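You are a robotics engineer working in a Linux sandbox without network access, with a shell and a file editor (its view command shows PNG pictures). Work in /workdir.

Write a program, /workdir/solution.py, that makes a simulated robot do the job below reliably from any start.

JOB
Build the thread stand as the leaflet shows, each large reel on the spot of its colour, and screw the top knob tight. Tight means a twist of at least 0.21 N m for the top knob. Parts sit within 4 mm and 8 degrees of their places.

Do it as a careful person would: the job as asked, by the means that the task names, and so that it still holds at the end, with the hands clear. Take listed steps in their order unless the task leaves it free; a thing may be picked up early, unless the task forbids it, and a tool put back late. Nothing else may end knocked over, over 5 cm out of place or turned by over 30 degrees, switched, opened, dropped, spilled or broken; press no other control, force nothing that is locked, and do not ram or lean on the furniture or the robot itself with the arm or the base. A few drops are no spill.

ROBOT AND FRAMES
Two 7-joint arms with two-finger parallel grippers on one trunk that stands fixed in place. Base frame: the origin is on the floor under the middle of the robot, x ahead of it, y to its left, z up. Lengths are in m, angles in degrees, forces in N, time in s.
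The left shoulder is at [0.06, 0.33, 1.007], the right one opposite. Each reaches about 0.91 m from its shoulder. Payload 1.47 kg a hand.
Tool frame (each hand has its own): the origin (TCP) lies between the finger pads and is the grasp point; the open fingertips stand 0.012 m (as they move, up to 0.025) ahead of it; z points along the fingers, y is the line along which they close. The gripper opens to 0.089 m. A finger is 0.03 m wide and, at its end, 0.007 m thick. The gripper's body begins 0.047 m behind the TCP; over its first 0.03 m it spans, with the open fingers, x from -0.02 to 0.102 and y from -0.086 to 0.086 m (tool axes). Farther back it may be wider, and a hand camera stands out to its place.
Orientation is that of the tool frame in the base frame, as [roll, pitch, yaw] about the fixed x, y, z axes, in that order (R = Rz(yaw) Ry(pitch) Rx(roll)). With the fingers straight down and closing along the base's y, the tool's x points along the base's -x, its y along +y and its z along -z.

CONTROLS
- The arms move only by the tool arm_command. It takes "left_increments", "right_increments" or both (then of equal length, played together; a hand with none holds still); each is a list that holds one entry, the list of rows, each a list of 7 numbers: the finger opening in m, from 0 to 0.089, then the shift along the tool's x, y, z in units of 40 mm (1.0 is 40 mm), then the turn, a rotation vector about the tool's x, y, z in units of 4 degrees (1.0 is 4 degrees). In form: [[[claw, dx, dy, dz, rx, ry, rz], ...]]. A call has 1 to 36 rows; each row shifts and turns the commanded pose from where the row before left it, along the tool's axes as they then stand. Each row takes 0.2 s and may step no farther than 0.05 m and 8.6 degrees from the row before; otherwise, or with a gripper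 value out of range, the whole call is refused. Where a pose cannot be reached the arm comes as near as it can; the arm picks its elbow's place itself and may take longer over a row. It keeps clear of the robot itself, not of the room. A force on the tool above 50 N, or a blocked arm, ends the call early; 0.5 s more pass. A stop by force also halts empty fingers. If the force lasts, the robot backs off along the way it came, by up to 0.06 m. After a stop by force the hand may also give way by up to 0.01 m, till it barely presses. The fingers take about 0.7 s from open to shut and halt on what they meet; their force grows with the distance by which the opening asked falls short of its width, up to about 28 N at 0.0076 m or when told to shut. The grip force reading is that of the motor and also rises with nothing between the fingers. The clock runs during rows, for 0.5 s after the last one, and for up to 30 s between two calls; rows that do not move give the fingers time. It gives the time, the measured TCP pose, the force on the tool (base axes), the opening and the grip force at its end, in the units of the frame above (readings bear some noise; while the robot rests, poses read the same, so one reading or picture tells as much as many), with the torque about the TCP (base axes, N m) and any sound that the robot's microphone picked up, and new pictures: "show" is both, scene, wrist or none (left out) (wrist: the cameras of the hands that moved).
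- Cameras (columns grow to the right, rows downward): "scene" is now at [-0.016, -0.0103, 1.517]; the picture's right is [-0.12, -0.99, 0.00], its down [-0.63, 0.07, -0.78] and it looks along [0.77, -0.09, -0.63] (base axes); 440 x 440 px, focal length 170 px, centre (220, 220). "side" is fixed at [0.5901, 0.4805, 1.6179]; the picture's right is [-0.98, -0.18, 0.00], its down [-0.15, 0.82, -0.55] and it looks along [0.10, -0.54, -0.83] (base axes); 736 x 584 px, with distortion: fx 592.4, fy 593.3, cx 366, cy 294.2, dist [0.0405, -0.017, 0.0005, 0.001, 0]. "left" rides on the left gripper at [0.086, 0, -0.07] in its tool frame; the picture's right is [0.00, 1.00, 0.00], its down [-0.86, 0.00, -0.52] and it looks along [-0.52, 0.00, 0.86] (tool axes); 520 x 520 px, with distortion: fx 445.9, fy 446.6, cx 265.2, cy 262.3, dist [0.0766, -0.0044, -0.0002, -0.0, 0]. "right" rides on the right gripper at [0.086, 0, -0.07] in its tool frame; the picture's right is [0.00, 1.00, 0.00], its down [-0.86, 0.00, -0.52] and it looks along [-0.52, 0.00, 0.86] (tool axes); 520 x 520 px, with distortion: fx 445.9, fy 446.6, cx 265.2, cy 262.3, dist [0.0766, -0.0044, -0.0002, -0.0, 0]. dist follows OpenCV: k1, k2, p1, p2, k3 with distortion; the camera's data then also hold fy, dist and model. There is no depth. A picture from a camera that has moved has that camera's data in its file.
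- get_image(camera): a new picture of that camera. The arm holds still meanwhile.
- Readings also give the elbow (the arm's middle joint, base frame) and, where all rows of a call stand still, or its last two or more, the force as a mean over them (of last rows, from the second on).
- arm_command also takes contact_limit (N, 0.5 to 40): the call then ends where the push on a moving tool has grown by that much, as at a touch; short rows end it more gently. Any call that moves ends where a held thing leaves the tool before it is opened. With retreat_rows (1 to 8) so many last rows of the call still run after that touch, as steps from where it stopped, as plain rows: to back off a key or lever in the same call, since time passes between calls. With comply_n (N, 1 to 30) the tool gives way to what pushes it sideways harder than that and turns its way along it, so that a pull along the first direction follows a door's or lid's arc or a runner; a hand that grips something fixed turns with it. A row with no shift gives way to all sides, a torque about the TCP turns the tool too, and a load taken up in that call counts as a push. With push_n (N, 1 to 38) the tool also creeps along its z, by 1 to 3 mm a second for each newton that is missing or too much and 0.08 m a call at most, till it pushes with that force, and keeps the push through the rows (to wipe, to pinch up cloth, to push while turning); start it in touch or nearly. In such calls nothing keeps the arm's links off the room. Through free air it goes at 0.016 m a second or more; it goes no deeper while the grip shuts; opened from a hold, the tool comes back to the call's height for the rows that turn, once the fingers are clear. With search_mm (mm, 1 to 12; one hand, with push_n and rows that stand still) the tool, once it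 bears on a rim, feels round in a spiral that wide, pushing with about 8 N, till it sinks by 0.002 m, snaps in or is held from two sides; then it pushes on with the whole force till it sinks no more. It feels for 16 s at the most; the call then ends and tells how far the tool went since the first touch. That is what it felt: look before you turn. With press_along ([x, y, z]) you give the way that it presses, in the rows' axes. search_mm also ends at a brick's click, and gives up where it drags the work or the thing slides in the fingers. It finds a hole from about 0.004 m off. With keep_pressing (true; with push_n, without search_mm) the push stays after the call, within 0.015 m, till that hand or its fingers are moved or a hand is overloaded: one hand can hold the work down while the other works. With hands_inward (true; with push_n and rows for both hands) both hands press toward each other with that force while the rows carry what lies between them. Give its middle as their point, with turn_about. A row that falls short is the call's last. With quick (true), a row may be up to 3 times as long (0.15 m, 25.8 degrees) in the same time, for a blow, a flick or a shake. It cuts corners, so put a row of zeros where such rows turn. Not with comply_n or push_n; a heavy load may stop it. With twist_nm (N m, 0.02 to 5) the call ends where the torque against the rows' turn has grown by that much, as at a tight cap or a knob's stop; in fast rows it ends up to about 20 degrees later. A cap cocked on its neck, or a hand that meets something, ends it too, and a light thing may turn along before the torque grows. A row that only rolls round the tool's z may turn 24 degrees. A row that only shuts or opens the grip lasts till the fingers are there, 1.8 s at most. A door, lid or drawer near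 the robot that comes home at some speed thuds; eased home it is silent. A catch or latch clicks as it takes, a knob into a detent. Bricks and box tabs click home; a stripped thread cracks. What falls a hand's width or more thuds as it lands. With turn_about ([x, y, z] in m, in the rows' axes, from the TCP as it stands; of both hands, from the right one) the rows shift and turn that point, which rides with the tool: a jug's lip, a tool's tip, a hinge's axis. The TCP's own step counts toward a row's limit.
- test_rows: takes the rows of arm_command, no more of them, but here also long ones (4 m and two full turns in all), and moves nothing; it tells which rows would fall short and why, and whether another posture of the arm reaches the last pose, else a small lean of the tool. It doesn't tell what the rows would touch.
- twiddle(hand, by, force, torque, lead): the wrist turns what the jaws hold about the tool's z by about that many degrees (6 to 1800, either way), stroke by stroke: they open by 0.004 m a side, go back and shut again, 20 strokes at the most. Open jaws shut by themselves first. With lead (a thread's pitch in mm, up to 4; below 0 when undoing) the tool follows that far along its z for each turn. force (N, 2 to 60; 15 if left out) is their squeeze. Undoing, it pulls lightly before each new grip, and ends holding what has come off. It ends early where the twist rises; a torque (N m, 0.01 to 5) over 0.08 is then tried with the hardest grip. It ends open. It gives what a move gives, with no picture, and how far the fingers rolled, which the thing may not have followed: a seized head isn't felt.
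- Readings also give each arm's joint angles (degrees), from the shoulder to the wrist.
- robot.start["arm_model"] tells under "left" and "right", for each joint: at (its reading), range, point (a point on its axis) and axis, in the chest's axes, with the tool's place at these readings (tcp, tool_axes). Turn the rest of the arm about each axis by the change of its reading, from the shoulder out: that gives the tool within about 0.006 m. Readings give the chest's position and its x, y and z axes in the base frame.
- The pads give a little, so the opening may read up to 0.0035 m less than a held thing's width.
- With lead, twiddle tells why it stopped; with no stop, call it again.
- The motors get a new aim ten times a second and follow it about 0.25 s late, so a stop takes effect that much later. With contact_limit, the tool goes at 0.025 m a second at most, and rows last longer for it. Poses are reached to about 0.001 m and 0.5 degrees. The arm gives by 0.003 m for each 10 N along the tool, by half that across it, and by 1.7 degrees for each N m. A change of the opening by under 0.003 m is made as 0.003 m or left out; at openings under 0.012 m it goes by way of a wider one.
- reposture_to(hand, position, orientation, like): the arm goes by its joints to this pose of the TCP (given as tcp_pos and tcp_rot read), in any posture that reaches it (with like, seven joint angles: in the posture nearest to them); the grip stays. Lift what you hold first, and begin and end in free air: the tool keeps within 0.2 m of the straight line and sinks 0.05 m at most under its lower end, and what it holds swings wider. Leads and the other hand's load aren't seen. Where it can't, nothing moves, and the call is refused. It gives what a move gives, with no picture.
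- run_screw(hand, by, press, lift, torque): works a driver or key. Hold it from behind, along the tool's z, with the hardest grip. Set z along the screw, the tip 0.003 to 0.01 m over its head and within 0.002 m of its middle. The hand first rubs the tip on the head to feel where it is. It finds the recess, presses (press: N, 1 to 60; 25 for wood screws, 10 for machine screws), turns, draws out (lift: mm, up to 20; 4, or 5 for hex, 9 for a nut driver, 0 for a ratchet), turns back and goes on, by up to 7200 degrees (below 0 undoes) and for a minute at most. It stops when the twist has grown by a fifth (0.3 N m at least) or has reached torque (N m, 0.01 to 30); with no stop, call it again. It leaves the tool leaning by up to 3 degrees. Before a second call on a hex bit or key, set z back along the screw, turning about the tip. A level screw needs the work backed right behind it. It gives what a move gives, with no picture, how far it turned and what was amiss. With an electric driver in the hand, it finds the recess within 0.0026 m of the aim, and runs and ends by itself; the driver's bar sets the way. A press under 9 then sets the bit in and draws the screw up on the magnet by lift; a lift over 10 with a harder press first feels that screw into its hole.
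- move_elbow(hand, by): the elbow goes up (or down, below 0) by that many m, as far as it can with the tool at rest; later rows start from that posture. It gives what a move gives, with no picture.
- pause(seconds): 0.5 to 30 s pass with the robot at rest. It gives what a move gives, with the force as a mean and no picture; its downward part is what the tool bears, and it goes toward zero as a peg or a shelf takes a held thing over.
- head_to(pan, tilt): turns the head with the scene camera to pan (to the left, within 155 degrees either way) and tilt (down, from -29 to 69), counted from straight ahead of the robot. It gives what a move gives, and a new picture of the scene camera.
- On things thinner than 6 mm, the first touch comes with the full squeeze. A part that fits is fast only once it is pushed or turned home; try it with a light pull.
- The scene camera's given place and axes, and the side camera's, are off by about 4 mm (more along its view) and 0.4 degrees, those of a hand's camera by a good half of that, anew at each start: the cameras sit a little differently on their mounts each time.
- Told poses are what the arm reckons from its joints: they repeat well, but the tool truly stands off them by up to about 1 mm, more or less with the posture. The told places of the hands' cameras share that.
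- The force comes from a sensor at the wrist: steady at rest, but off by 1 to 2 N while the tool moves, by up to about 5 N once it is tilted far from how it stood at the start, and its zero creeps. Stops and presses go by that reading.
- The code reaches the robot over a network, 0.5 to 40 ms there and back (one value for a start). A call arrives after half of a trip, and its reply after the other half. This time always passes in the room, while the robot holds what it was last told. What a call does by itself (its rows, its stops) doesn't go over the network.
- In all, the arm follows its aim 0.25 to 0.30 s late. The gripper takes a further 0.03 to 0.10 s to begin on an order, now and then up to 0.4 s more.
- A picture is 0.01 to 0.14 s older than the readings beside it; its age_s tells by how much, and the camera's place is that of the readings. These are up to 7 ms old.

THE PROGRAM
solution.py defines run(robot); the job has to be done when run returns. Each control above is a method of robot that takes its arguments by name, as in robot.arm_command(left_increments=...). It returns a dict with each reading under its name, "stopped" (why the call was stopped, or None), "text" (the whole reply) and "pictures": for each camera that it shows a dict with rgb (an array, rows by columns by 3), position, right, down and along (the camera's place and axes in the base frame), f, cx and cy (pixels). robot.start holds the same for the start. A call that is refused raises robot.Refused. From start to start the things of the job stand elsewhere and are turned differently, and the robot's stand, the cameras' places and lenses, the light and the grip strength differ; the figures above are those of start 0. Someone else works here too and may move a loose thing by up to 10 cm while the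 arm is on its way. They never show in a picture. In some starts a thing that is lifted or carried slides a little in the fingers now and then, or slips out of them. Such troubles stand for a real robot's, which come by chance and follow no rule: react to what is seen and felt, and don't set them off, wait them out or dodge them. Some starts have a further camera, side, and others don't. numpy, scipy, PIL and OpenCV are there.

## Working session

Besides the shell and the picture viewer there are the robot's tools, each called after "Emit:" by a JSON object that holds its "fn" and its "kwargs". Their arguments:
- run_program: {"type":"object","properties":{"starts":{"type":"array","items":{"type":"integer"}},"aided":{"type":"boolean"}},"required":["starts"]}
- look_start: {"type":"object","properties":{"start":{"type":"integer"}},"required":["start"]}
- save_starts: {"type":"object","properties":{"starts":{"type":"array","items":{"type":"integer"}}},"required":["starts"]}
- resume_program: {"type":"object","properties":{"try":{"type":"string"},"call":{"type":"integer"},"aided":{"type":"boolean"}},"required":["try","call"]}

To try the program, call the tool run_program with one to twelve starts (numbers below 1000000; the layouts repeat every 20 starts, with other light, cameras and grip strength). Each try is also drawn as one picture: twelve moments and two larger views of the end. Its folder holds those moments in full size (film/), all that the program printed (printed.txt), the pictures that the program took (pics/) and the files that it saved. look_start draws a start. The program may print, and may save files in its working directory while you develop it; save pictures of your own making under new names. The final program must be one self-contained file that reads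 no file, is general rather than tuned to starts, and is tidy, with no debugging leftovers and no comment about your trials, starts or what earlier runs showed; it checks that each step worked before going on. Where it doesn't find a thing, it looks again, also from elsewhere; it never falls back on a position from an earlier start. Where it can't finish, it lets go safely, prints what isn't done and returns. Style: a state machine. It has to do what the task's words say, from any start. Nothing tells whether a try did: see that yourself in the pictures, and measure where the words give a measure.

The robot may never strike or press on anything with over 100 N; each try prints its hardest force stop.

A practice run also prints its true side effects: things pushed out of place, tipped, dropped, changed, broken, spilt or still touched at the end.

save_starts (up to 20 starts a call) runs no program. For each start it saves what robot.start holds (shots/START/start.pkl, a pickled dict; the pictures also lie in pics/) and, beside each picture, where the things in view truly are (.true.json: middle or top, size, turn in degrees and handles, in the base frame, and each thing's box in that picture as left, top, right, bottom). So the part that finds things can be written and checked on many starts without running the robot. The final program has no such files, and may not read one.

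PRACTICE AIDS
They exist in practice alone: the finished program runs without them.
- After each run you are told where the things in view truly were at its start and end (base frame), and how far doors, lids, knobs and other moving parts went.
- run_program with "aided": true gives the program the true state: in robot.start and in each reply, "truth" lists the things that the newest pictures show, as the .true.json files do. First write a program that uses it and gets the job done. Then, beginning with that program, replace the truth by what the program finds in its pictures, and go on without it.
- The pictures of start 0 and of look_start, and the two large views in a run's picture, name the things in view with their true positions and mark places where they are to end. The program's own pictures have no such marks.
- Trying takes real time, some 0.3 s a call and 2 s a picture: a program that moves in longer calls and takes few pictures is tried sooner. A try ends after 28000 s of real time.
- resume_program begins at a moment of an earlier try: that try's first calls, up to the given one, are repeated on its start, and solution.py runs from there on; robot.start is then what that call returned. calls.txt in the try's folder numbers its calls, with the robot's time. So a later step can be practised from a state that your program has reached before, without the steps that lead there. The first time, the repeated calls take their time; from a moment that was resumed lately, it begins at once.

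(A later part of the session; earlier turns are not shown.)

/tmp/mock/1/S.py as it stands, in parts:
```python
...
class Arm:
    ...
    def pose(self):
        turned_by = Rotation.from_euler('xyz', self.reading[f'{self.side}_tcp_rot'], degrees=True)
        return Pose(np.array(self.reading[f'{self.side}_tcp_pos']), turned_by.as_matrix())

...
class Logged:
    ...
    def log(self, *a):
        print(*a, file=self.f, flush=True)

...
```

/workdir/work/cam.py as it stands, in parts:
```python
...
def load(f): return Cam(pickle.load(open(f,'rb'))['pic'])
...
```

Emit:
{"fn": "run_program", "kwargs": {"starts": [0,9,10,11,12,13,14,15]}}

```text
start 0: the program ran to its end; ended at 621 s after 456 calls; force stops 0; side effects: none; picture: runs/008_start0/film.png
truly, at the start (base frame, m): red cotton reel middle [0.625, 0.205, 0.774], turned -90.0 degrees; yellow cotton reel middle [0.71, 0.13, 0.774], turned -90.0 degrees; green cotton reel middle [0.625, 0.13, 0.774], turned -90.0 degrees; blue cotton reel middle [0.71, 0.28, 0.774], turned -90.0 degrees; black cotton reel middle [0.71, 0.205, 0.774], turned -90.0 degrees; turned column middle [0.765, -0.37, 0.786], turned -90.0 degrees; upper tier middle [0.73, -0.255, 0.772], turned -90.0 degrees; small cream reel middle [0.605, -0.205, 0.766], turned -90.0 degrees; small cream reel middle [0.605, -0.265, 0.766], turned -90.0 degrees; small cream reel middle [0.605, -0.325, 0.766], turned -90.0 degrees; small cream reel middle [0.605, -0.385, 0.766], turned -90.0 degrees; red pincushion middle [0.685, -0.385, 0.767], turned -90.0 degrees; top knob middle [0.625, 0.28, 0.76], turned -90.0 degrees
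truly, at the end (base frame, m): red cotton reel middle [0.624, 0.205, 0.774], turned -90.0 degrees; yellow cotton reel middle [0.709, 0.13, 0.774], turned -90.0 degrees; green cotton reel middle [0.624, 0.13, 0.774], turned -90.0 degrees; blue cotton reel middle [0.724, -0.002, 0.798], turned -140.0 degrees; black cotton reel middle [0.709, 0.205, 0.774], turned -90.0 degrees; turned column middle [0.664, -0.047, 0.81], turned -59.0 degrees; upper tier middle [0.664, -0.047, 0.871], turned -89.0 degrees; small cream reel middle [0.618, -0.049, 0.881], turned -75.0 degrees; small cream reel middle [0.604, -0.265, 0.766], turned -90.0 degrees; small cream reel middle [0.604, -0.325, 0.766], turned -90.0 degrees; small cream reel middle [0.604, -0.385, 0.766], turned -90.0 degrees; red pincushion middle [0.664, -0.046, 0.904], turned -61.0 degrees; top knob middle [0.609, -0.195, 0.76], turned 91.0 degrees; thread stand base middle [0.664, -0.047, 0.842], turned -89.0 degrees; blue felt board middle [0.739, -0.05, 0.744], turned -90.0 degrees; oak quilt tray middle [0.82, -0.34, 0.51], turned -90.0 degrees
Setback: the fingers met something above the base
The blue reel is in place.
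The column is in place.
The upper tier is in place.
The small reel 3 is in place.
The pincushion is in place.
Setback: the right arm cannot go that way
Setback: the right arm cannot go that way
Setback: the right arm cannot go that way
Setback: the right arm cannot go that way
Setback: the right arm cannot go that way
Setback: the right arm cannot go that way
Setback: the right arm cannot go that way
Setback: the right arm cannot go that way
Setback: the right arm cannot go that way
Setback: the right arm cannot go that way
Setback: the right hand did not arrive
Setback: the right arm cannot go that way
Setback: the right arm cannot go that way
Setback: the right arm cannot go that way
Setback: the right arm cannot go that way
Setback: the right arm cannot go that way
Setback: the right arm cannot go that way
Setback: the right arm cannot go that way
Setback: the right arm cannot go that way
The right arm stays where it is: the right arm cannot go that way
Not done: top knob
END t621 calls 456

start 9: the program ran to its end; ended at 270 s after 163 calls; force stops 0; side effects: none; picture: runs/008_start9/film.png
truly, at the start (base frame, m): red cotton reel middle [0.625, 0.205, 0.774], turned -90.0 degrees; yellow cotton reel middle [0.71, 0.13, 0.774], turned -90.0 degrees; green cotton reel middle [0.625, 0.13, 0.774], turned -90.0 degrees; blue cotton reel middle [0.71, 0.28, 0.774], turned -90.0 degrees; black cotton reel middle [0.71, 0.205, 0.774], turned -90.0 degrees; turned column middle [0.765, -0.37, 0.786], turned -90.0 degrees; upper tier middle [0.73, -0.255, 0.772], turned -90.0 degrees; small cream reel middle [0.605, -0.205, 0.766], turned -90.0 degrees; small cream reel middle [0.605, -0.265, 0.766], turned -90.0 degrees; small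 cream reel middle [0.605, -0.325, 0.766], turned -90.0 degrees; small cream reel middle [0.605, -0.385, 0.766], turned -90.0 degrees; red pincushion middle [0.685, -0.385, 0.767], turned -90.0 degrees; top knob middle [0.625, 0.28, 0.76], turned -90.0 degrees
truly, at the end (base frame, m): red cotton reel middle [0.624, 0.205, 0.774], turned -90.0 degrees; yellow cotton reel middle [0.709, 0.13, 0.774], turned -90.0 degrees; green cotton reel middle [0.624, 0.13, 0.774], turned -90.0 degrees; blue cotton reel middle [0.716, 0.024, 0.798], turned -129.0 degrees; black cotton reel middle [0.709, 0.205, 0.774], turned -90.0 degrees; turned column middle [0.654, -0.022, 0.81], turned -64.0 degrees; upper tier middle [0.654, -0.021, 0.871], turned -89.0 degrees; small cream reel middle [0.606, -0.022, 0.881], turned 37.0 degrees; small cream reel middle [0.604, -0.265, 0.766], turned -90.0 degrees; small cream reel middle [0.604, -0.325, 0.766], turned -90.0 degrees; small cream reel middle [0.604, -0.385, 0.766], turned -90.0 degrees; red pincushion middle [0.772, -0.151, 0.767], turned -13.0 degrees; top knob middle [0.624, 0.28, 0.76], turned -90.0 degrees; thread stand base middle [0.654, -0.021, 0.842], turned -89.0 degrees; blue felt board middle [0.739, -0.05, 0.744], turned -90.0 degrees
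Setback: the right hand did not arrive
The blue reel is in place.
The column is in place.
The upper tier is in place.
The small reel 3 is in place.
Setback: the right hand met something on its way
Setback: the right hand did not arrive
Setback: the stand is not where it was
                              ~~~~^^^^^^^^^^^^^^^^^^^^^^^^^^^^^^^^^^^^^^^^^^^^^^^^^^^^^^^^^^^^^^^^^^^^^^^^^^^^^^^^
  File "solution.py", line 479, in best
    strength = self.strength(edges, pixels)
  File "solution.py", line 465, in strength
    right, down = (self.sample(slope, pixels) for slope in self.slopes)
    ^^^^^^^^^^^
  File "solution.py", line 465, in <genexpr>
    right, down = (self.sample(slope, pixels) for slope in self.slopes)
                   ~~~~~~~~~~~^^^^^^^^^^^^^^^
  File "solution.py", line 419, in sample
    return cv2.remap(image, grid, None, cv2.INTER_LINEAR).reshape(*pixels.shape[:-1], -1)
           ~~~~~~~~~^^^^^^^^^^^^^^^^^^^^^^^^^^^^^^^^^^^^^
cv2.error: OpenCV(4.12.0) /io/opencv/modules/imgproc/src/imgwarp.cpp:1713: error: (-215:Assertion failed) dst.cols < SHRT_MAX && dst.rows < SHRT_MAX && src.cols < SHRT_MAX && src.rows < SHRT_MAX in function 'remap'


END t270 calls 163

start 10: the program ran to its end; ended at 382 s after 270 calls; force stops 0; side effects: none; picture: runs/008_start10/film.png
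truly, at the start (base frame, m): red cotton reel middle [0.625, 0.205, 0.774], turned -90.0 degrees; yellow cotton reel middle [0.71, 0.13, 0.774], turned -90.0 degrees; green cotton reel middle [0.625, 0.13, 0.774], turned -90.0 degrees; blue cotton reel middle [0.71, 0.28, 0.774], turned -90.0 degrees; black cotton reel middle [0.71, 0.205, 0.774], turned -90.0 degrees; turned column middle [0.765, -0.37, 0.786], turned -90.0 degrees; upper tier middle [0.73, -0.255, 0.772], turned -90.0 degrees; small cream reel middle [0.605, -0.205, 0.766], turned -90.0 degrees; small cream reel middle [0.605, -0.265, 0.766], turned -90.0 degrees; small cream reel middle [0.605, -0.325, 0.766], turned -90.0 degrees; small cream reel middle [0.605, -0.385, 0.766], turned -90.0 degrees; red pincushion middle [0.685, -0.385, 0.767], turned -90.0 degrees; top knob middle [0.625, 0.28, 0.76], turned -90.0 degrees
truly, at the end (base frame, m): red cotton reel middle [0.624, 0.205, 0.774], turned -90.0 degrees; yellow cotton reel middle [0.709, 0.13, 0.774], turned -90.0 degrees; green cotton reel middle [0.624, 0.13, 0.774], turned -90.0 degrees; blue cotton reel middle [0.724, 0.001, 0.798], turned -135.0 degrees; black cotton reel middle [0.709, 0.205, 0.774], turned -90.0 degrees; turned column middle [0.662, -0.044, 0.81], turned -60.0 degrees; upper tier middle [0.662, -0.044, 0.871], turned -89.0 degrees; small cream reel middle [0.615, -0.045, 0.881], turned -76.0 degrees; small cream reel middle [0.604, -0.265, 0.766], turned -90.0 degrees; small cream reel middle [0.604, -0.325, 0.766], turned -90.0 degrees; small cream reel middle [0.604, -0.385, 0.766], turned -90.0 degrees; red pincushion middle [0.662, -0.045, 0.904], turned -60.0 degrees; top knob middle [0.651, -0.193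, 0.76], turned -105.0 degrees; thread stand base middle [0.662, -0.044, 0.842], turned -89.0 degrees; blue felt board middle [0.739, -0.05, 0.744], turned -90.0 degrees; oak quilt tray middle [0.82, -0.34, 0.51], turned -90.0 degrees
Setback: the right hand did not arrive
Setback: the right hand did not arrive
The blue reel is in place.
The column is in place.
The upper tier is in place.
The small reel 3 is in place.
The pincushion is in place.
Setback: the right arm cannot go that way
Setback: the right arm cannot go that way
Setback: the right arm cannot go that way
Setback: the right arm cannot go that way
Setback: the right arm cannot go that way
Setback: the right arm cannot go that way
Setback: the right arm cannot go that way
Setback: the right arm cannot go that way
Setback: the right arm cannot go that way
Setback: the right hand did not arrive
Setback: the right arm cannot go that way
Setback: the right arm cannot go that way
Setback: the right arm cannot go that way
Setback: the right arm cannot go that way
Setback: the right arm cannot go that way
Setback: the right arm cannot go that way
Setback: the right arm cannot go that way
Setback: the right arm cannot go that way
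The right arm stays where it is: the right arm cannot go that way
Not done: top knob
END t382 calls 270

start 11: the program ran to its end; ended at 427 s after 307 calls; force stops 0; side effects: none; picture: runs/008_start11/film.png
truly, at the start (base frame, m): red cotton reel middle [0.625, 0.205, 0.774], turned -90.0 degrees; yellow cotton reel middle [0.71, 0.13, 0.774], turned -90.0 degrees; green cotton reel middle [0.625, 0.13, 0.774], turned -90.0 degrees; blue cotton reel middle [0.71, 0.28, 0.774], turned -90.0 degrees; black cotton reel middle [0.71, 0.205, 0.774], turned -90.0 degrees; turned column middle [0.765, -0.37, 0.786], turned -90.0 degrees; upper tier middle [0.73, -0.255, 0.772], turned -90.0 degrees; small cream reel middle [0.605, -0.205, 0.766], turned -90.0 degrees; small cream reel middle [0.605, -0.265, 0.766], turned -90.0 degrees; small cream reel middle [0.605, -0.325, 0.766], turned -90.0 degrees; small cream reel middle [0.605, -0.385, 0.766], turned -90.0 degrees; red pincushion middle [0.685, -0.385, 0.767], turned -90.0 degrees; top knob middle [0.625, 0.28, 0.76], turned -90.0 degrees
truly, at the end (base frame, m): red cotton reel middle [0.624, 0.205, 0.774], turned -90.0 degrees; yellow cotton reel middle [0.709, 0.13, 0.774], turned -90.0 degrees; green cotton reel middle [0.624, 0.13, 0.774], turned -90.0 degrees; blue cotton reel middle [0.722, -0.004, 0.798], turned -135.0 degrees; black cotton reel middle [0.709, 0.205, 0.774], turned -90.0 degrees; turned column middle [0.661, -0.048, 0.81], turned -60.0 degrees; upper tier middle [0.66, -0.048, 0.871], turned -90.0 degrees; small cream reel middle [0.614, -0.048, 0.881], turned -75.0 degrees; small cream reel middle [0.604, -0.265, 0.766], turned -90.0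 degrees; small cream reel middle [0.604, -0.325, 0.766], turned -90.0 degrees; small cream reel middle [0.604, -0.385, 0.766], turned -90.0 degrees; red pincushion middle [0.66, -0.049, 0.904], turned -60.0 degrees; top knob middle [0.659, -0.291, 0.76], turned -141.0 degrees
Setback: the right hand did not arrive
The blue reel is in place.
The column is in place.
The upper tier is in place.
The small reel 3 is in place.
The pincushion is in place.
Setback: the right arm cannot go that way
Setback: the right arm cannot go that way
Setback: the right arm cannot go that way
Setback: the right arm cannot go that way
Setback: the right arm cannot go that way
Setback: the right arm cannot go that way
Setback: the right arm cannot go that way
Setback: the right arm cannot go that way
Setback: the right arm cannot go that way
Setback: the right arm cannot go that way
Setback: the right arm cannot go that way
Setback: the right arm cannot go that way
Setback: the right arm cannot go that way
Setback: the right arm cannot go that way
Setback: the right arm cannot go that way
Setback: the right arm cannot go that way
Setback: the right arm cannot go that way
Setback: the right arm cannot go that way
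Setback: the right arm cannot go that way
Not done: top knob
END t427 calls 307

start 12: the program ran to its end; ended at 302 s after 170 calls; force stops 0; side effects: none; picture: runs/008_start12/film.png
truly, at the start (base frame, m): red cotton reel middle [0.625, 0.205, 0.774], turned -90.0 degrees; yellow cotton reel middle [0.71, 0.13, 0.774], turned -90.0 degrees; green cotton reel middle [0.625, 0.13, 0.774], turned -90.0 degrees; blue cotton reel middle [0.71, 0.28, 0.774], turned -90.0 degrees; black cotton reel middle [0.71, 0.205, 0.774], turned -90.0 degrees; turned column middle [0.765, -0.37, 0.786], turned -90.0 degrees; upper tier middle [0.73, -0.255, 0.772], turned -90.0 degrees; small cream reel middle [0.605, -0.205, 0.766], turned -90.0 degrees; small cream reel middle [0.605, -0.265, 0.766], turned -90.0 degrees; small cream reel middle [0.605, -0.325, 0.766], turned -90.0 degrees; small cream reel middle [0.605, -0.385, 0.766], turned -90.0 degrees; red pincushion middle [0.685, -0.385, 0.767], turned -90.0 degrees; top knob middle [0.625, 0.28, 0.76], turned -90.0 degrees
truly, at the end (base frame, m): red cotton reel middle [0.624, 0.205, 0.774], turned -90.0 degrees; yellow cotton reel middle [0.709, 0.13, 0.774], turned -90.0 degrees; green cotton reel middle [0.624, 0.13, 0.774], turned -90.0 degrees; blue cotton reel middle [0.718, 0.018, 0.798], turned -140.0 degrees; black cotton reel middle [0.709, 0.205, 0.774], turned -90.0 degrees; turned column middle [0.653, -0.023, 0.81], turned -67.0 degrees; upper tier middle [0.653, -0.022, 0.871], turned -90.0 degrees; small cream reel middle [0.606, -0.024, 0.881], turned 46.0 degrees; small cream reel middle [0.604, -0.265, 0.766], turned -90.0 degrees; small cream reel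 middle [0.604, -0.325, 0.766], turned -90.0 degrees; small cream reel middle [0.604, -0.385, 0.766], turned -90.0 degrees; red pincushion middle [0.71, -0.192, 0.767], turned -44.0 degrees; top knob middle [0.624, 0.28, 0.76], turned -90.0 degrees; thread stand base middle [0.653, -0.022, 0.842], turned -94.0 degrees; blue felt board middle [0.739, -0.05, 0.744], turned -90.0 degrees
Setback: the right hand did not arrive
The blue reel is in place.
The column is in place.
The upper tier is in place.
The small reel 3 is in place.
Setback: the right hand met something on its way
Setback: the stand is not where it was
                              ~~~~^^^^^^^^^^^^^^^^^^^^^^^^^^^^^^^^^^^^^^^^^^^^^^^^^^^^^^^^^^^^^^^^^^^^^^^^^^^^^^^^
  File "solution.py", line 479, in best
    strength = self.strength(edges, pixels)
  File "solution.py", line 465, in strength
    right, down = (self.sample(slope, pixels) for slope in self.slopes)
    ^^^^^^^^^^^
  File "solution.py", line 465, in <genexpr>
    right, down = (self.sample(slope, pixels) for slope in self.slopes)
                   ~~~~~~~~~~~^^^^^^^^^^^^^^^
  File "solution.py", line 419, in sample
    return cv2.remap(image, grid, None, cv2.INTER_LINEAR).reshape(*pixels.shape[:-1], -1)
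           ~~~~~~~~~^^^^^^^^^^^^^^^^^^^^^^^^^^^^^^^^^^^^^
cv2.error: OpenCV(4.12.0) /io/opencv/modules/imgproc/src/imgwarp.cpp:1713: error: (-215:Assertion failed) dst.cols < SHRT_MAX && dst.rows < SHRT_MAX && src.cols < SHRT_MAX && src.rows < SHRT_MAX in function 'remap'


END t302 calls 170

start 13: the program ran to its end; ended at 479 s after 329 calls; force stops 0; side effects: none; picture: runs/008_start13/film.png
truly, at the start (base frame, m): red cotton reel middle [0.625, 0.205, 0.774], turned -90.0 degrees; yellow cotton reel middle [0.71, 0.13, 0.774], turned -90.0 degrees; green cotton reel middle [0.625, 0.13, 0.774], turned -90.0 degrees; blue cotton reel middle [0.71, 0.28, 0.774], turned -90.0 degrees; black cotton reel middle [0.71, 0.205, 0.774], turned -90.0 degrees; turned column middle [0.765, -0.37, 0.786], turned -90.0 degrees; upper tier middle [0.73, -0.255, 0.772], turned -90.0 degrees; small cream reel middle [0.605, -0.205, 0.766], turned -90.0 degrees; small cream reel middle [0.605, -0.265, 0.766], turned -90.0 degrees; small cream reel middle [0.605, -0.325, 0.766], turned -90.0 degrees; small cream reel middle [0.605, -0.385, 0.766], turned -90.0 degrees; red pincushion middle [0.685, -0.385, 0.767], turned -90.0 degrees; top knob middle [0.625, 0.28, 0.76], turned -90.0 degrees; blue felt board middle [0.74, -0.05, 0.744], turned -90.0 degrees; thread stand base middle [0.8, -0.05, 0.842], turned -90.0 degrees
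truly, at the end (base frame, m): red cotton reel middle [0.624, 0.205, 0.774], turned -90.0 degrees; yellow cotton reel middle [0.709, 0.13, 0.774], turned -90.0 degrees; green cotton reel middle [0.624, 0.13, 0.774], turned -90.0 degrees; blue cotton reel middle [0.728, -0.007, 0.798], turned -157.0 degrees; black cotton reel middle [0.709, 0.205, 0.774], turned -90.0 degrees; turned column middle [0.665, -0.05, 0.81], turned -83.0 degrees; upper tier middle [0.666, -0.051, 0.871], turned -92.0 degrees; small cream reel middle [0.62, -0.049, 0.881], turned -74.0 degrees; small cream reel middle [0.604, -0.265, 0.766], turned -90.0 degrees; small cream reel middle [0.604, -0.325, 0.766], turned -90.0 degrees; small cream reel middle [0.604, -0.385, 0.766], turned -90.0 degrees; red pincushion middle [0.666, -0.05, 0.904], turned -60.0 degrees; top knob middle [0.632, -0.192, 0.76], turned -32.0 degrees; thread stand base middle [0.666, -0.05, 0.842], turned -92.0 degrees; blue felt board middle [0.739, -0.05, 0.744], turned -90.0 degrees; oak quilt tray middle [0.82, -0.34, 0.51], turned -90.0 degrees
Setback: the right hand did not arrive
Setback: the fingers met something above the base
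The blue reel is in place.
Setback: the stand is not where it was
The column is in place.
The upper tier is in place.
The small reel 3 is in place.
The pincushion is in place.
Setback: the knob slipped out of the left hand
Setback: the right arm cannot go that way
Setback: the right arm cannot go that way
Setback: the right arm cannot go that way
Setback: the right arm cannot go that way
Setback: the right arm cannot go that way
Setback: the right arm cannot go that way
Setback: the right arm cannot go that way
Setback: the right arm cannot go that way
Setback: the right arm cannot go that way
Setback: the right hand did not arrive
Setback: the right arm cannot go that way
Setback: the right arm cannot go that way
Setback: the right arm cannot go that way
Setback: the right arm cannot go that way
Setback: the right arm cannot go that way
Setback: the right arm cannot go that way
The right arm stays where it is: the right arm cannot go that way
Not done: top knob
END t479 calls 329

start 14: the program did not end by itself; ended at 12 s after 5 calls; force stops 0; side effects: none; picture: runs/008_start14/film.png
truly, at the start (base frame, m): red cotton reel middle [0.625, 0.205, 0.774], turned -90.0 degrees; yellow cotton reel middle [0.71, 0.13, 0.774], turned -90.0 degrees; green cotton reel middle [0.625, 0.13, 0.774], turned -90.0 degrees; blue cotton reel middle [0.71, 0.28, 0.774], turned -90.0 degrees; black cotton reel middle [0.71, 0.205, 0.774], turned -90.0 degrees; turned column middle [0.765, -0.37, 0.786], turned -90.0 degrees; upper tier middle [0.73, -0.255, 0.772], turned -90.0 degrees; small cream reel middle [0.605, -0.205, 0.766], turned -90.0 degrees; small cream reel middle [0.605, -0.265, 0.766], turned -90.0 degrees; small cream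 reel middle [0.605, -0.325, 0.766], turned -90.0 degrees; small cream reel middle [0.605, -0.385, 0.766], turned -90.0 degrees; red pincushion middle [0.685, -0.385, 0.767], turned -90.0 degrees; top knob middle [0.625, 0.28, 0.76], turned -90.0 degrees
truly, at the end (base frame, m): red cotton reel middle [0.625, 0.205, 0.774], turned -90.0 degrees; yellow cotton reel middle [0.71, 0.13, 0.774], turned -90.0 degrees; green cotton reel middle [0.625, 0.13, 0.774], turned -90.0 degrees; blue cotton reel middle [0.71, 0.28, 0.774], turned -90.0 degrees; black cotton reel middle [0.71, 0.205, 0.774], turned -90.0 degrees; turned column middle [0.765, -0.37, 0.786], turned -90.0 degrees; upper tier middle [0.73, -0.255, 0.772], turned -90.0 degrees; small cream reel middle [0.605, -0.205, 0.766], turned -90.0 degrees; small cream reel middle [0.605, -0.265, 0.766], turned -90.0 degrees; small cream reel middle [0.605, -0.325, 0.766], turned -90.0 degrees; small cream reel middle [0.605, -0.385, 0.766], turned -90.0 degrees; red pincushion middle [0.685, -0.385, 0.767], turned -90.0 degrees; top knob middle [0.625, 0.28, 0.76], turned -90.0 degrees; thread stand base middle [0.8, -0.05, 0.842], turned -90.0 degrees; blue felt board middle [0.74, -0.05, 0.744], turned -90.0 degrees

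start 15: the program ran to its end; ended at 782 s after 366 calls; force stops 0; side effects: none; picture: runs/008_start15/film.png
truly, at the start (base frame, m): red cotton reel middle [0.625, 0.205, 0.774], turned -90.0 degrees; yellow cotton reel middle [0.71, 0.13, 0.774], turned -90.0 degrees; green cotton reel middle [0.625, 0.13, 0.774], turned -90.0 degrees; blue cotton reel middle [0.71, 0.28, 0.774], turned -90.0 degrees; black cotton reel middle [0.71, 0.205, 0.774], turned -90.0 degrees; turned column middle [0.765, -0.37, 0.786], turned -90.0 degrees; upper tier middle [0.73, -0.255, 0.772], turned -90.0 degrees; small cream reel middle [0.605, -0.205, 0.766], turned -90.0 degrees; small cream reel middle [0.605, -0.265, 0.766], turned -90.0 degrees; small cream reel middle [0.605, -0.325, 0.766], turned -90.0 degrees; small cream reel middle [0.605, -0.385, 0.766], turned -90.0 degrees; red pincushion middle [0.685, -0.385, 0.767], turned -90.0 degrees; top knob middle [0.625, 0.28, 0.76], turned -90.0 degrees; blue felt board middle [0.74, -0.05, 0.744], turned -90.0 degrees
truly, at the end (base frame, m): red cotton reel middle [0.624, 0.205, 0.774], turned -90.0 degrees; yellow cotton reel middle [0.709, 0.13, 0.774], turned -90.0 degrees; green cotton reel middle [0.624, 0.13, 0.774], turned -90.0 degrees; blue cotton reel middle [0.723, -0.026, 0.798], turned -150.0 degrees; black cotton reel middle [0.709, 0.205, 0.774], turned -90.0 degrees; turned column middle [0.661, -0.068, 0.81], turned -76.0 degrees; upper tier middle [0.661, -0.069, 0.871], turned -92.0 degrees; small cream reel middle [0.615, -0.067, 0.881], turned -77.0 degrees; small cream reel middle [0.604, -0.265, 0.766], turned -90.0 degrees; small cream reel middle [0.604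, -0.325, 0.766], turned -90.0 degrees; small cream reel middle [0.604, -0.385, 0.766], turned -90.0 degrees; red pincushion middle [0.662, -0.069, 0.904], turned -65.0 degrees; top knob middle [0.661, -0.069, 0.933], turned -150.0 degrees; thread stand base middle [0.661, -0.069, 0.842], turned -91.0 degrees; blue felt board middle [0.739, -0.05, 0.744], turned -90.0 degrees; thread stand leaflet middle [1.075, -0.035, 0.873], turned -82.0 degrees
Setback: the right hand met something on its way
Setback: the right hand did not arrive
The blue reel is in place.
The column is in place.
The upper tier is in place.
The small reel 3 is in place.
The pincushion is in place.
Setback: the right arm cannot go that way
Setback: the right arm cannot go that way
variant 0
The top knob is in place.
The right arm stays where it is: the right arm has no way there
The stand is built and its knob is tight.
END t782 calls 366
```

```bash
cd /workdir; cat runs/008_start14/printed.txt | tail; cat runs/008_start14/log.txt | cut -c1-250; cat runs/008_start14/calls.txt | cut -c1-200; ls runs/008_start14; echo; sed -n '/^== align t.* knob.*top knob/,$p' runs/008_start15/log.txt | grep -v "      fit" | cut -c1-330 | head -70
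```

```text
== prepare t0 
   #1 t3 cpu0.0 w5 repostu l n0  -> p(449.7,450.7,1100.0) r(179.9,-30.8,-0.1) gap88.8 F(0.2,-0.4,0.3) T(0.05,0.06,0.03) J(-30,-36,6,138,20,51,-33) 
   #2 t7 cpu0.0 w8 repostu r n0  -> p(450.3,-450.0,1100.2) r(-179.7,-30.8,0.0) gap88.8 F(-0.1,0.2,-0.1) T(-0.04,-0.02,0.00) J(-30,-36,6,138,20,51,-33) 
== find_base t7 
   #4 t12 cpu0.0 w8 arm_com l n22  -> p(719.2,19.0,1096.0) r(-179.7,-31.0,-29.7) gap88.8 F(0.0,0.0,0.2) T(0.04,0.02,0.02) J(1,33,36,68,-22,53,6) 
      | left joints allow a turn about the tool's z of: [190.0, -180.0]
   #5 pic left cpu0.0
1 3.2 s reposture_to
2 7.2 s reposture_to
3 7.3 s test_rows
4 12.2 s arm_command
5 12.2 s get_image
calls.txt
film
film.png
log.txt
p0005_find_base.pkl
pics
printed.txt
solution.py

== align t594 right knob(661.2,-69.0,946.8;t0.2 y-45) pitch0 -> top knob knob(660.7,-68.9,921.5;t0.0 y-1)
   #330 pic right cpu0.0
   #331 t596 cpu0.4 w4 arm_com r n2  -> p(660.3,-69.1,975.1) r(179.9,3.2,29.9) gap26.8 F(0.6,0.0,-1.4) T(0.01,0.09,0.01) J(45,54,-51,48,38,95,-20) 
      | right joints allow a turn about the tool's z of: [200.0, -160.0]
   #332 t596 cpu0.0 w2 arm_com r n2  -> p(660.3,-69.0,974.9) r(-180.0,3.2,29.9) gap26.8 F(0.3,0.0,-1.6) T(0.02,0.04,0.01) J(45,54,-51,48,38,95,-20) 
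      | right joints allow a turn about the tool's z of: [200.0, -160.0]
   #333 t597 cpu0.0 w2 arm_com r n2  -> p(661.5,-68.9,974.8) r(-180.0,3.2,29.9) gap26.8 F(0.6,-0.2,-1.6) T(0.04,0.07,0.02) J(44,54,-51,47,38,95,-20) 
      | right joints allow a turn about the tool's z of: [200.0, -160.0]
   #334 pic right cpu0.0
   #335 t599 cpu0.4 w4 arm_com r n2  -> p(660.3,-69.2,974.9) r(-180.0,3.2,29.9) gap26.8 F(0.5,-0.2,-1.4) T(0.03,0.07,0.02) J(45,54,-51,48,38,95,-20) 
      | right joints allow a turn about the tool's z of: [200.0, -160.0]
   #336 t600 cpu0.0 w2 arm_com r n2  -> p(660.6,-67.8,974.3) r(179.9,3.2,29.9) gap26.8 F(0.9,-0.4,-1.4) T(0.06,0.13,0.02) J(45,54,-51,47,38,95,-20) 
      | right joints allow a turn about the tool's z of: [200.0, -160.0]
   #337 t601 cpu0.0 w2 arm_com r n2  -> p(660.3,-69.4,975.1) r(-180.0,3.2,29.9) gap26.8 F(0.5,-0.3,-1.3) T(0.05,0.06,0.02) J(45,53,-51,48,38,95,-20) 
      | right joints allow a turn about the tool's z of: [200.0, -160.0]
== lower t601 right knob(661.0,-69.8,946.9;t0.5 y-45) pitch0 -> top knob knob(661.2,-69.1,921.5;t0.0 y-2)
   #338 t602 cpu0.0 w6 arm_com r n6 {'contact_limit': 4} -> p(660.6,-69.7,963.3) r(-180.0,3.2,29.9) gap26.8 F(0.3,-0.2,-0.7) T(0.03,0.06,0.03) J(46,53,-51,51,37,92,-21) STOP stopped in row 5 (right hand): the force on the tool changed by as much as was asked; the commanded pose now lies on the row's line, as far along as the too
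      | right joints allow a turn about the tool's z of: [200.0, -160.0]
== screw t602 right knob(661.3,-70.1,935.1;t0.5 y-45) pitch0 -> top knob knob(661.2,-69.1,921.5;t0.0 y-2)
VARIANT 0 knob bottom 186.6 grip [ 2.   0.7 28.1]
   #339 t608 cpu0.0 w38 arm_com r n2 {'push_n': 6, 'search_mm': 2.0} -> p(662.0,-68.8,956.2) r(-179.8,3.2,29.4) gap26.8 F(0.2,0.8,-0.4) T(-0.03,0.07,0.02) J(46,53,-50,51,37,92,-20) STOP stopped in row 2 (right hand): it sank and bears again, or is held from two sides; the commanded pose is now the measured one
      | right joints allow a turn about the tool's z of: [200.0, -160.0] | the right tool went since the first touch: [0.0015, 0.0011, -0.0069]
   z 179.5
   #340 t610 cpu0.0 w15 arm_com r n8 {'push_n': 4} -> p(662.1,-69.1,955.5) r(177.9,1.7,-34.9) gap27.2 F(-3.4,-2.7,3.3) T(0.43,-0.05,0.02) J(48,55,-55,52,42,92,42) 
      | right joints allow a turn about the tool's z of: [140.0, -230.0]
   z 178.8
   #341 t611 cpu0.0 w7 arm_com r n3 {'contact_limit': 3} -> p(662.1,-69.1,955.5) r(177.8,1.6,-35.0) gap27.2 F(-1.4,-0.6,-0.4) T(0.30,-0.06,0.02) J(48,54,-55,52,42,92,42) STOP stopped in row 2 (right hand): the force on the tool changed by as much as was asked; the commanded pose now lies on the row's line, as far along as the to
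      | right joints allow a turn about the tool's z of: [130.0, -230.0]
   z 178.8
   #342 t613 cpu0.0 w17 arm_com r n5 {'contact_limit': 7} -> p(662.1,-69.1,955.5) r(177.8,1.5,-34.9) gap27.2 F(-2.7,-1.2,-0.6) T(0.26,-0.10,0.03) J(48,54,-55,52,41,92,42) STOP stopped in row 5 (right hand): the force on the tool changed by as much as was asked; the commanded pose now lies on the row's line, as far along as the t
      | right joints allow a turn about the tool's z of: [130.0, -230.0]
   z 178.8
   #343 t615 cpu0.0 w16 arm_com r n8 {'push_n': 4} -> p(661.6,-69.3,955.1) r(177.7,-1.7,-98.8) gap27.2 F(-2.8,-2.1,3.4) T(0.05,0.09,0.05) J(49,56,-60,52,45,93,105) 
      | right joints allow a turn about the tool's z of: [70.0, -290.0]
   z 178.4
   #344 t616 cpu0.0 w10 arm_com r n3 {'contact_limit': 3} -> p(661.5,-69.3,955.2) r(177.8,-1.7,-98.7) gap27.2 F(0.0,-0.3,-0.8) T(0.04,0.07,0.04) J(50,56,-60,52,45,93,105) STOP stopped in row 3 (right hand): the force on the tool changed by as much as was asked; the commanded pose now lies on the row's line, as far along as the t
      | right joints allow a turn about the tool's z of: [70.0, -290.0]
   z 178.5
   #345 t617 cpu0.0 w15 arm_com r n5 {'contact_limit': 7} -> p(661.6,-69.3,955.2) r(177.8,-1.7,-98.8) gap27.2 F(-0.2,-0.4,-0.7) T(0.04,0.04,0.02) J(49,56,-60,52,45,93,105) STOP stopped in row 5 (right hand): the force on the tool changed by as much as was asked; the commanded pose now lies on the row's line, as far along as the 
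      | right joints allow a turn about the tool's z of: [70.0, -290.0]
   z 178.5
   #346 t666 cpu0.0 w250 twiddle r n0 {'by': 720, 'lead': 1.0, 'torque': 0.33} -> p(660.6,-69.5,952.4) r(176.7,-1.4,-99.2) gap41.6 F(0.5,-0.3,-0.6) T(0.06,0.06,0.01) J(36,47,-25,53,18,87,115) 
      | fingers rolled: 720.0 | strokes: 5
   z 175.7
   #347 pic right cpu0.0
   KNOB at 174.7 s0.48 base(660.6,-69.9,748.5;t0.0 y-2)
   #348 t715 cpu0.1 w290 twiddle r n0 {'by': 720, 'lead': 1.0, 'torque': 0.33} -> p(660.0,-69.1,949.7) r(176.9,-1.4,-99.2) gap41.6 F(0.6,-0.6,-0.5) T(0.10,0.09,0.02) J(32,45,-16,55,12,85,118) 
      | fingers rolled: 720.0 | strokes: 5
   z 173.0
   #349 pic right cpu0.0
   KNOB at 172.8 s0.48 base(660.5,-69.7,748.5;t0.0 y-1)
   #350 t769 cpu0.2 w286 twiddle r n0 {'by': 720, 'lead': 1.0, 'torque': 0.33} -> p(661.3,-68.8,948.2) r(-179.8,3.9,13.7) gap41.2 F(0.4,0.1,-0.5) T(0.00,0.04,0.02) J(21,46,5,53,-3,85,11) STOP the twist at the wrist rose to the torque asked for
      | fingers rolled: 583.0 | strokes: 6
   z 171.5
   #351 pic right cpu0.0
   KNOB at 172.3 s0.45 base(660.9,-68.8,748.5;t0.0 y-2)
   #352 t770 cpu0.1 w10 arm_com r n2  -> p(661.3,-68.8,948.3) r(-179.9,3.9,13.7) gap26.8 F(0.5,-0.5,-0.7) T(0.32,0.10,-0.01) J(21,46,5,53,-3,85,11) 
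      | right joints allow a turn about the tool's z of: [170.0, -200.0]
   #353 t771 cpu0.0 w10 arm_com r n15 {'twist_nm': 0.15} -> p(661.3,-68.8,948.3) r(-179.9,3.9,13.4) gap27.2 F(0.3,0.1,-0.4) T(-0.06,0.02,-0.01) J(21,46,5,53,-3,85,11) STOP stopped in row 2 (right hand): the torque grew by the amount asked; the commanded pose is now the measured one
      | right joints allow a turn about the tool's z of: [170.0, -200.0]
   z 171.6
   #354 t772 cpu0.0 w15 pause r n0 {'seconds': 0.5} -> p(661.3,-68.8,948.3) r(-179.9,3.9,13.5) gap27.2 F(0.4,-0.5,-0.3) T(0.29,0.07,-0.07) J(21,46,5,53,-3,85,11) 
   #355 t773 cpu0.0 w9 arm_com r n2  -> p(661.3,-68.8,948.3) r(-179.9,3.9,13.5) gap40.3 F(0.3,0.1,-0.5) T(0.02,0.03,0.02) J(21,46,5,53,-3,85,11) 
      | right joints allow a turn about the tool's z of: [170.0, -200.0]
   #356 t774 cpu0.0 w10 arm_com r n2  -> p(661.3,-68.8,948.3) r(-179.9,3.9,13.5) gap27.2 F(1.1,0.1,-0.5) T(0.22,0.15,0.01) J(21,46,5,53,-3,85,11) 
      | right joints allow a turn about the tool's z of: [170.0, -200.0]
   #357 t775 cpu0.0 w14 arm_com r n15 {'twist_nm': 0.25} -> p(661.3,-68.8,948.3) r(-179.9,3.9,13.0) gap27.2 F(0.5,0.0,-0.4) T(0.09,0.04,-0.16) J(21,46,5,53,-3,85,12) STOP stopped in row 3 (right hand): the torque grew by the amount asked; the commanded pose is now the measured one
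      | right joints allow a turn about the tool's z of: [170.0, -200.0]
   z 171.6
   #358 t776 cpu0.0 w13 pause r n0 {'seconds': 0.5} -> p(661.3,-68.8,948.3) r(-179.9,3.9,13.2) gap27.2 F(1.2,0.7,-0.5) T(-0.23,0.03,-0.02) J(21,46,5,53,-3,85,12) 
```

```bash
cd /workdir; cat > work/lg.py <<'EOF'
import sys,re
# lg.py run_dir_glob from to [flags f=fits]
f=sys.argv[1]; a=int(sys.argv[2]); b=int(sys.argv[3]); fits='f' in sys.argv[4:]; J='j' in sys.argv[4:]
import glob
f=glob.glob('/workdir/runs/%s/log.txt'%f)[0] if not f.startswith('/') else f
n=0
for l in open(f):
    m=re.match(r'\s+#(\d+)',l)
    if m: n=int(m.group(1))
    if not a<=n<=b: continue
    l=re.sub(r"\| (left|right) joints allow a turn about the tool's z of: \[[^\]]*\] ?",'',l).rstrip()
    if not l.strip() or (l.startswith('      fit') and not fits): continue
    l=re.sub(r'cpu\S+ w\d+ ','',l).replace('arm_com ','').replace("{'contact_limit': ",'{c')
    if not J: l=re.sub(r' T\([^)]*\) J\([^)]*\)','',l)
    l=re.sub(r'stopped in row (\d+) \(\w+ hand\): ',r'r\1 ',l); l=re.sub(r'; the commanded pose.*','',l).replace('the force on the tool changed by as much as was asked','touch')
    print(l.strip()[:330])
EOF
python3 work/lg.py 008_start0 20 50 f; echo; grep -h "test_rows" runs/008_start1[0-3]/log.txt | cut -c1-420 | awk 'NR%14==1'
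```

```text
#20 t44 r n15  -> p(662.5,-249.4,1093.2) r(-180.0,-30.8,0.0) gap88.8 F(0.3,-0.2,0.0)
#21 pic right cpu0.0
#23 t50 r n15  -> p(449.0,-449.2,1100.7) r(179.9,-30.8,0.1) gap88.8 F(0.4,0.0,-0.1)
#25 t54 l n16  -> p(564.4,139.4,1094.5) r(-179.9,-31.0,-14.9) gap88.8 F(0.0,-0.3,0.1)
#26 pic left cpu0.0
== examine t54
== choose t54
== approach t54 right base(801.7,-50.8,748.4;t0.0 y0) pitch47 ->  base(656.7,-50.8,748.4;t0.0 y0)
#28 t58 l n16  -> p(450.3,450.2,1099.5) r(179.8,-31.1,0.1) gap88.8 F(0.3,-0.3,0.5)
#30 t65 r n23  -> p(793.2,-50.3,932.2) r(-179.9,-47.2,-0.3) gap27.2 F(-2.6,-1.1,2.6)
#31 pic right cpu0.0
fit base(800.8,-50.8,748.4;t0.0 y0) -> (800.5,-50.5,748.1;t0.2 y-0) s0.85 n384 v0.74
== grasp t65 right base(800.5,-50.5,748.4;t0.0 y-0) pitch47 ->  base(656.7,-50.8,748.4;t0.0 y0)
#32 t66 r n9 {c4} -> p(792.9,-50.7,930.0) r(-179.5,-47.1,-0.7) gap28.0 F(-3.0,-1.2,0.1) STOP r3 touch
SETBACK the fingers met something above the base
== recover t66 right base(800.5,-50.5,748.4;t0.0 y-0) pitch47 ->  base(656.7,-50.8,748.4;t0.0 y0)
#33 t67 l n2  -> p(449.8,449.8,1099.6) r(179.8,-31.1,0.1) gap88.8 F(0.0,-0.3,0.2)
#34 t68 r n2  -> p(795.0,-56.2,930.2) r(179.6,-47.0,-0.1) gap42.0 F(-2.0,-5.1,0.2)
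#35 t69 r n2  -> p(793.7,-50.4,951.4) r(179.5,-47.0,0.5) gap40.8 F(0.0,0.8,-0.3)
== choose t69
== approach t69 right base(800.5,-50.5,748.4;t0.0 y-0) pitch47 ->  base(655.5,-45.5,748.4;t0.0 y-0)
#36 t71 r n7  -> p(793.9,-50.5,932.9) r(179.4,-46.8,0.5) gap23.6 F(0.2,0.1,-0.3)
#37 pic right cpu0.0
fit base(800.5,-50.5,748.4;t0.0 y-0) -> (800.5,-50.4,748.5;t0.3 y0) s0.95 n419 v0.75
== grasp t71 right base(800.5,-50.4,748.4;t0.0 y0) pitch47 ->  base(655.5,-45.5,748.4;t0.0 y-0)
#38 t73 r n9 {c4} -> p(793.2,-50.7,887.9) r(179.4,-46.8,0.5) gap23.6 F(0.2,0.5,-0.1)
#39 t74 r n2  -> p(793.2,-50.8,888.2) r(179.6,-46.8,0.3) gap12.0 F(-0.1,0.0,0.2)
== draw t74 right base(800.5,-50.4,748.4;t0.0 y0) pitch47 ->  base(655.5,-45.5,748.4;t0.0 y-0)
#41 t78 r n16  -> p(648.3,-49.4,885.5) r(179.7,-46.5,-0.2) gap12.0 F(2.8,-1.1,-0.3)
#42 t79 r n2  -> p(648.3,-46.7,885.9) r(179.5,-46.6,0.6) gap12.0 F(2.4,-2.4,-0.6)
#43 t80 r n2  -> p(647.5,-42.6,890.9) r(179.4,-47.1,1.2) gap23.6 F(0.1,0.5,-0.4)
== choose t80 right base(655.6,-46.3,748.4;t0.0 y0) pitch47 ->  base(655.5,-45.5,748.4;t0.0 y-0)
== find_stand t80
#45 t84 r n14  -> p(621.2,-61.5,1098.3) r(179.6,-31.2,31.1) gap88.8 F(0.4,0.3,-0.1)
#46 t85 r n2  -> p(623.6,-65.6,1093.6) r(179.9,-30.8,29.9) gap88.8 F(0.2,0.4,-0.2)
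#47 pic right cpu0.0
fit base(663.8,-46.5,748.4;t0.0 y0) -> (663.7,-46.4,749.1;t0.2 y0) s0.91 n764 v1.00
fit base(663.7,-46.4,748.4;t0.0 y0) -> (663.7,-46.4,749.1;t0.2 y0) s0.90 n764 v1.00
fit small(603.8,-324.0,748.2;t0.0 y0) -> (603.8,-324.0,748.2;t0.0 y0) s0.00 n0 v0.00
== choose t85
== approach t85 left blue(711.3,279.8,748.3;t0.3 y0) pitch47 -> blue reel blue(724.9,-1.3,772.4;t0.0 y0)
#49 t89 r n19  -> p(449.0,-450.3,1100.8) r(180.0,-31.0,-0.1) gap88.8 F(0.2,0.6,-0.4)

   #182 test_rows: right hand would fall short: row 22 (row 22: joint 1, 6 at its end (1 is at the shoulder); short by 0.021 m and 2.0 degrees; another posture of the arm reaches the last pose)
   #265 test_rows: right hand would fall short: row 1, 2 (row 1: joint 1 at its end (1 is at the shoulder); short by 0.005 m and 0.0 degrees; another posture of the arm reaches the last pose)
   #256 test_rows: right hand would fall short: row 7, 8 (row 7: joint 6, 7 at its end (1 is at the shoulder); short by 0.014 m and 4.0 degrees; another posture of the arm reaches the last pose)
   #276 test_rows: right hand would fall short: row 14, 16 (row 14: joint 1, 6 at its end (1 is at the shoulder); short by 0.004 m and 3.0 degrees; another posture of the arm reaches the last pose)
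```

```bash
cd /workdir; grep -E "^==|#[0-9]+ t.* r n" runs/008_start10/log.txt | grep -vE "^== (choose|grasp|align|lower|release|examine)" | sed -E 's/cpu[^ ]+ w[0-9]+ arm_com //; s/ F\([^)]*\) T\([^)]*\)//; s/STOP.*//; s/\{.*\}//' | awk '/^==/{print substr($0,1,50);next} {split($4,a,"n"); if (a[2]>4) print}' | cut -c1-130 | head -70
```

```text
== prepare t0 
== find_base t6 
== survey t25 
   #18 t42 r n15  -> p(662.3,-249.9,1095.6) r(180.0,-31.1,0.0) gap88.8 J(-28,3,38,105,-10,42,15) 
   #21 t48 r n15  -> p(449.6,-449.7,1100.1) r(179.9,-31.2,0.0) gap88.8 J(-30,-36,6,138,20,51,-33) 
   #28 t59 r n16  -> p(563.3,-139.6,1095.0) r(179.7,-31.1,15.2) gap88.8 J(-27,-15,44,119,12,41,-3) 
   #31 t66 r n16  -> p(449.8,-449.8,1099.7) r(179.9,-31.4,0.0) gap88.8 J(-30,-36,6,138,21,50,-34) 
== approach t69 right base(800.8,-50.7,748.3;t0.0 
   #38 t78 r n23  -> p(793.4,-50.4,934.7) r(-179.9,-47.4,-0.3) gap26.4 J(-1,48,36,76,-80,36,73) 
== recover t84 right base(801.0,-51.1,748.3;t0.0 y
== approach t88 right base(801.0,-51.1,748.3;t0.0 
   #49 t90 r n8  -> p(793.3,-51.1,930.9) r(-179.7,-56.9,0.4) gap24.3 J(2,46,29,80,-98,30,94) 
   #51 t93 r n9  -> p(792.7,-51.2,885.5) r(-179.8,-56.9,0.4) gap24.3 J(4,50,26,80,-105,29,101) 
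== draw t94 right base(801.4,-51.1,748.3;t0.0 y0) 
   #54 t98 r n16  -> p(649.5,-49.2,882.0) r(180.0,-56.7,0.2) gap12.0 J(4,28,28,112,-114,34,124) 
== recover t99 right base(653.7,-43.8,748.3;t0.0 y
== find_stand t104 
   #61 t108 r n16  -> p(621.0,-63.4,1094.0) r(-179.8,-31.4,30.2) gap88.8 J(-27,8,55,102,-7,42,-1) 
== approach t108 left blue(711.3,282.5,748.0;t0.2 
   #64 t113 r n19  -> p(450.9,-451.7,1100.1) r(-179.7,-30.9,-0.1) gap88.8 J(-41,-36,14,137,28,53,-39) 
== carry t123 left blue(709.5,281.0,747.7;t0.2 y0)
== approach t135 right column(765.7,-371.0,748.6;t
   #85 t151 r n25  -> p(759.1,-370.7,865.9) r(-179.6,-46.8,-0.2) gap42.0 J(-12,35,10,110,6,-12,-13) 
   #88 t154 r n9  -> p(757.0,-370.2,822.0) r(-179.7,-47.3,-0.1) gap42.0 J(-12,41,11,110,5,-18,-13) 
== carry t155 right column(764.4,-370.1,749.3;t0.1
   #91 t162 r n28  -> p(656.4,-48.1,1020.3) r(-179.9,-47.3,29.7) gap30.0 J(5,12,21,117,2,5,-8) 
   #95 t172 r n36  -> p(656.2,-47.6,846.3) r(-179.8,-47.9,29.7) gap30.0 J(13,33,13,121,0,-21,-10) 
== approach t174 right tier(730.7,-255.7,748.9;t0.
   #101 t179 r n18  -> p(722.8,-254.9,839.7) r(180.0,-47.2,0.1) gap44.7 J(19,35,-11,118,9,-19,3) 
   #103 t181 r n9  -> p(722.9,-255.1,795.0) r(180.0,-47.2,0.1) gap44.7 J(18,42,-9,116,8,-24,4) 
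== carry t183 right tier(729.3,-255.0,749.1;t0.2 y
   #106 t188 r n22  -> p(655.6,-43.5,992.1) r(-179.8,-47.0,0.7) gap33.3 J(90,34,-67,113,22,12,18) 
   #111 t196 r n21  -> p(655.2,-43.8,894.0) r(-179.9,-47.5,1.2) gap33.3 J(78,40,-51,116,26,-2,18) 
== approach t198 left small(605.3,-206.0,748.0;t0.
   #117 t205 r n32  -> p(449.1,-449.3,1100.1) r(-179.7,-30.8,-0.3) gap44.7 J(130,39,-159,137,34,56,-44) 
== carry t218 left small(605.1,-204.5,747.9;t0.1 y
== approach t231 right cushion(685.4,-386.6,748.2;
   #139 t241 r n21  -> p(676.0,-385.0,824.3) r(-179.7,-47.0,-0.2) gap65.7 J(134,-44,-126,124,42,-33,-65) 
   #143 t246 r n9  -> p(676.9,-385.0,781.5) r(-179.7,-46.9,-0.2) gap66.0 J(134,-53,-128,122,36,-38,-64) 
== carry t247 right cushion(684.4,-384.9,750.0;t0.
   #146 t254 r n28  -> p(657.6,-46.2,978.1) r(-179.9,-46.6,29.7) gap54.0 J(166,-42,-113,89,107,-38,-132) 
   #155 t263 r n14  -> p(655.6,-48.6,918.4) r(-179.9,-46.6,29.7) gap54.0 J(165,-43,-116,100,90,-32,-114) 
== approach t266 left knob(626.5,282.4,748.2;t0.0 
   #161 t272 r n20  -> p(450.1,-450.9,1099.5) r(-179.7,-31.0,-0.1) gap66.0 J(80,-48,-55,110,127,-72,-150) 
== carry t281 left knob(624.3,281.6,748.9;t0.0 y0)
== approach t296 right knob(630.5,-193.1,749.5;t0.
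== recover t306 right knob(630.5,-193.1,749.5;t0.0
== survey t309 
   #187 t314 r n23  -> p(593.4,-203.1,974.7) r(-179.7,-30.8,15.0) gap88.8 J(141,-40,-98,99,118,-54,-135) 
== approach t314 right knob(629.3,-195.0,748.7;t0.
== recover t314 right knob(629.3,-195.0,748.7;t0.0
== survey t318 
   #193 t320 r n5  -> p(592.1,-205.4,974.8) r(-179.8,-31.0,14.9) gap88.8 J(140,-40,-97,100,117,-54,-135) 
== approach t320 right knob(629.4,-195.0,748.7;t0.
== recover t320 right knob(629.4,-195.0,748.7;t0.0
== survey t323 
   #199 t325 r n5  -> p(592.1,-204.9,975.2) r(-179.8,-31.0,14.9) gap88.8 J(141,-40,-97,99,118,-54,-135) 
== approach t325 right knob(629.4,-195.0,748.6;t0.
== recover t325 right knob(629.4,-195.0,748.6;t0.0
== survey t328 
   #205 t330 r n5  -> p(592.3,-205.4,974.2) r(-179.8,-30.9,14.9) gap88.8 J(140,-40,-97,100,117,-54,-135) 
== approach t330 right knob(629.4,-194.9,748.6;t0.
== recover t330 right knob(629.4,-194.9,748.6;t0.0
== survey t333 
   #211 t335 r n5  -> p(592.6,-204.8,974.9) r(-179.8,-31.0,14.9) gap88.8 J(141,-40,-97,99,118,-54,-135) 
== approach t335 right knob(629.2,-194.8,748.7;t0.
== recover t335 right knob(629.2,-194.8,748.7;t0.0
== survey t338 
   #217 t340 r n5  -> p(592.7,-204.5,974.9) r(-179.8,-31.0,14.9) gap88.8 J(141,-40,-97,99,117,-55,-135) 
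== approach t340 right knob(629.3,-194.8,748.9;t0.
```

```bash
cd /workdir; python3 - <<'EOF'
import pickle
d=pickle.load(open('/workdir/shots/0/start.pkl','rb'))
for h in ('left','right'):
  m=d['arm_model'][h]
  for k in m: print(h,k,m[k])
EOF
```

```text
left at [40.02, -13.51, -13.66, 115.75, -3.25, 77.39, -152.55]
left range [[-175.0, 175.0], [-116.0, 118.0], [-175.0, 175.0], [-3.0, 181.0], [-175.0, 175.0], [-95.0, 178.0], [-175.0, 175.0]]
left point [[0.06, 0.33, 0.0], [0.06, 0.33, 0.0], [0.0076, 0.374, 0.2849], [0.0536, 0.3516, 0.2968], [0.3672, 0.1937, 0.2977], [0.3672, 0.1937, 0.2977], [0.4347, 0.1587, 0.2007]]
left axis [[0.0, 0.0, -1.0], [0.643, 0.7659, 0.0], [0.1789, -0.1502, -0.9723], [0.449, 0.8918, -0.0552], [-0.8662, 0.4496, 0.218], [0.4607, 0.8876, 0.0001], [-0.0003, 0.0, 1.0]]
left slides [False, False, False, False, False, False, False]
left tcp [0.4348, 0.1587, 0.0509]
left tool_axes [[-1.0, -0.0004, -0.0003], [-0.0004, 1.0, 0.0], [0.0003, 0.0, -1.0]]
right at [51.05, -18.18, -13.22, 112.84, -4.09, 84.89, -141.15]
right range [[-175.0, 175.0], [-116.0, 118.0], [-175.0, 175.0], [-3.0, 181.0], [-175.0, 175.0], [-95.0, 178.0], [-175.0, 175.0]]
right point [[0.06, -0.33, 0.0], [0.06, -0.33, 0.0], [0.0025, -0.4011, 0.2784], [0.0424, -0.3709, 0.2943], [0.317, -0.157, 0.3409], [0.317, -0.157, 0.3409], [0.3762, -0.1093, 0.2439]]
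right axis [[0.0, 0.0, 1.0], [-0.7777, 0.6287, 0.0], [-0.1962, -0.2427, 0.9501], [-0.6204, 0.781, 0.0714], [0.7759, 0.6245, -0.0889], [-0.627, 0.779, 0.0004], [-0.0001, 0.0004, -1.0]]
right slides [False, False, False, False, False, False, False]
right tcp [0.3762, -0.1093, 0.0941]
right tool_axes [[-1.0, 0.0004, 0.0001], [0.0004, 1.0, 0.0004], [-0.0001, 0.0004, -1.0]]
```

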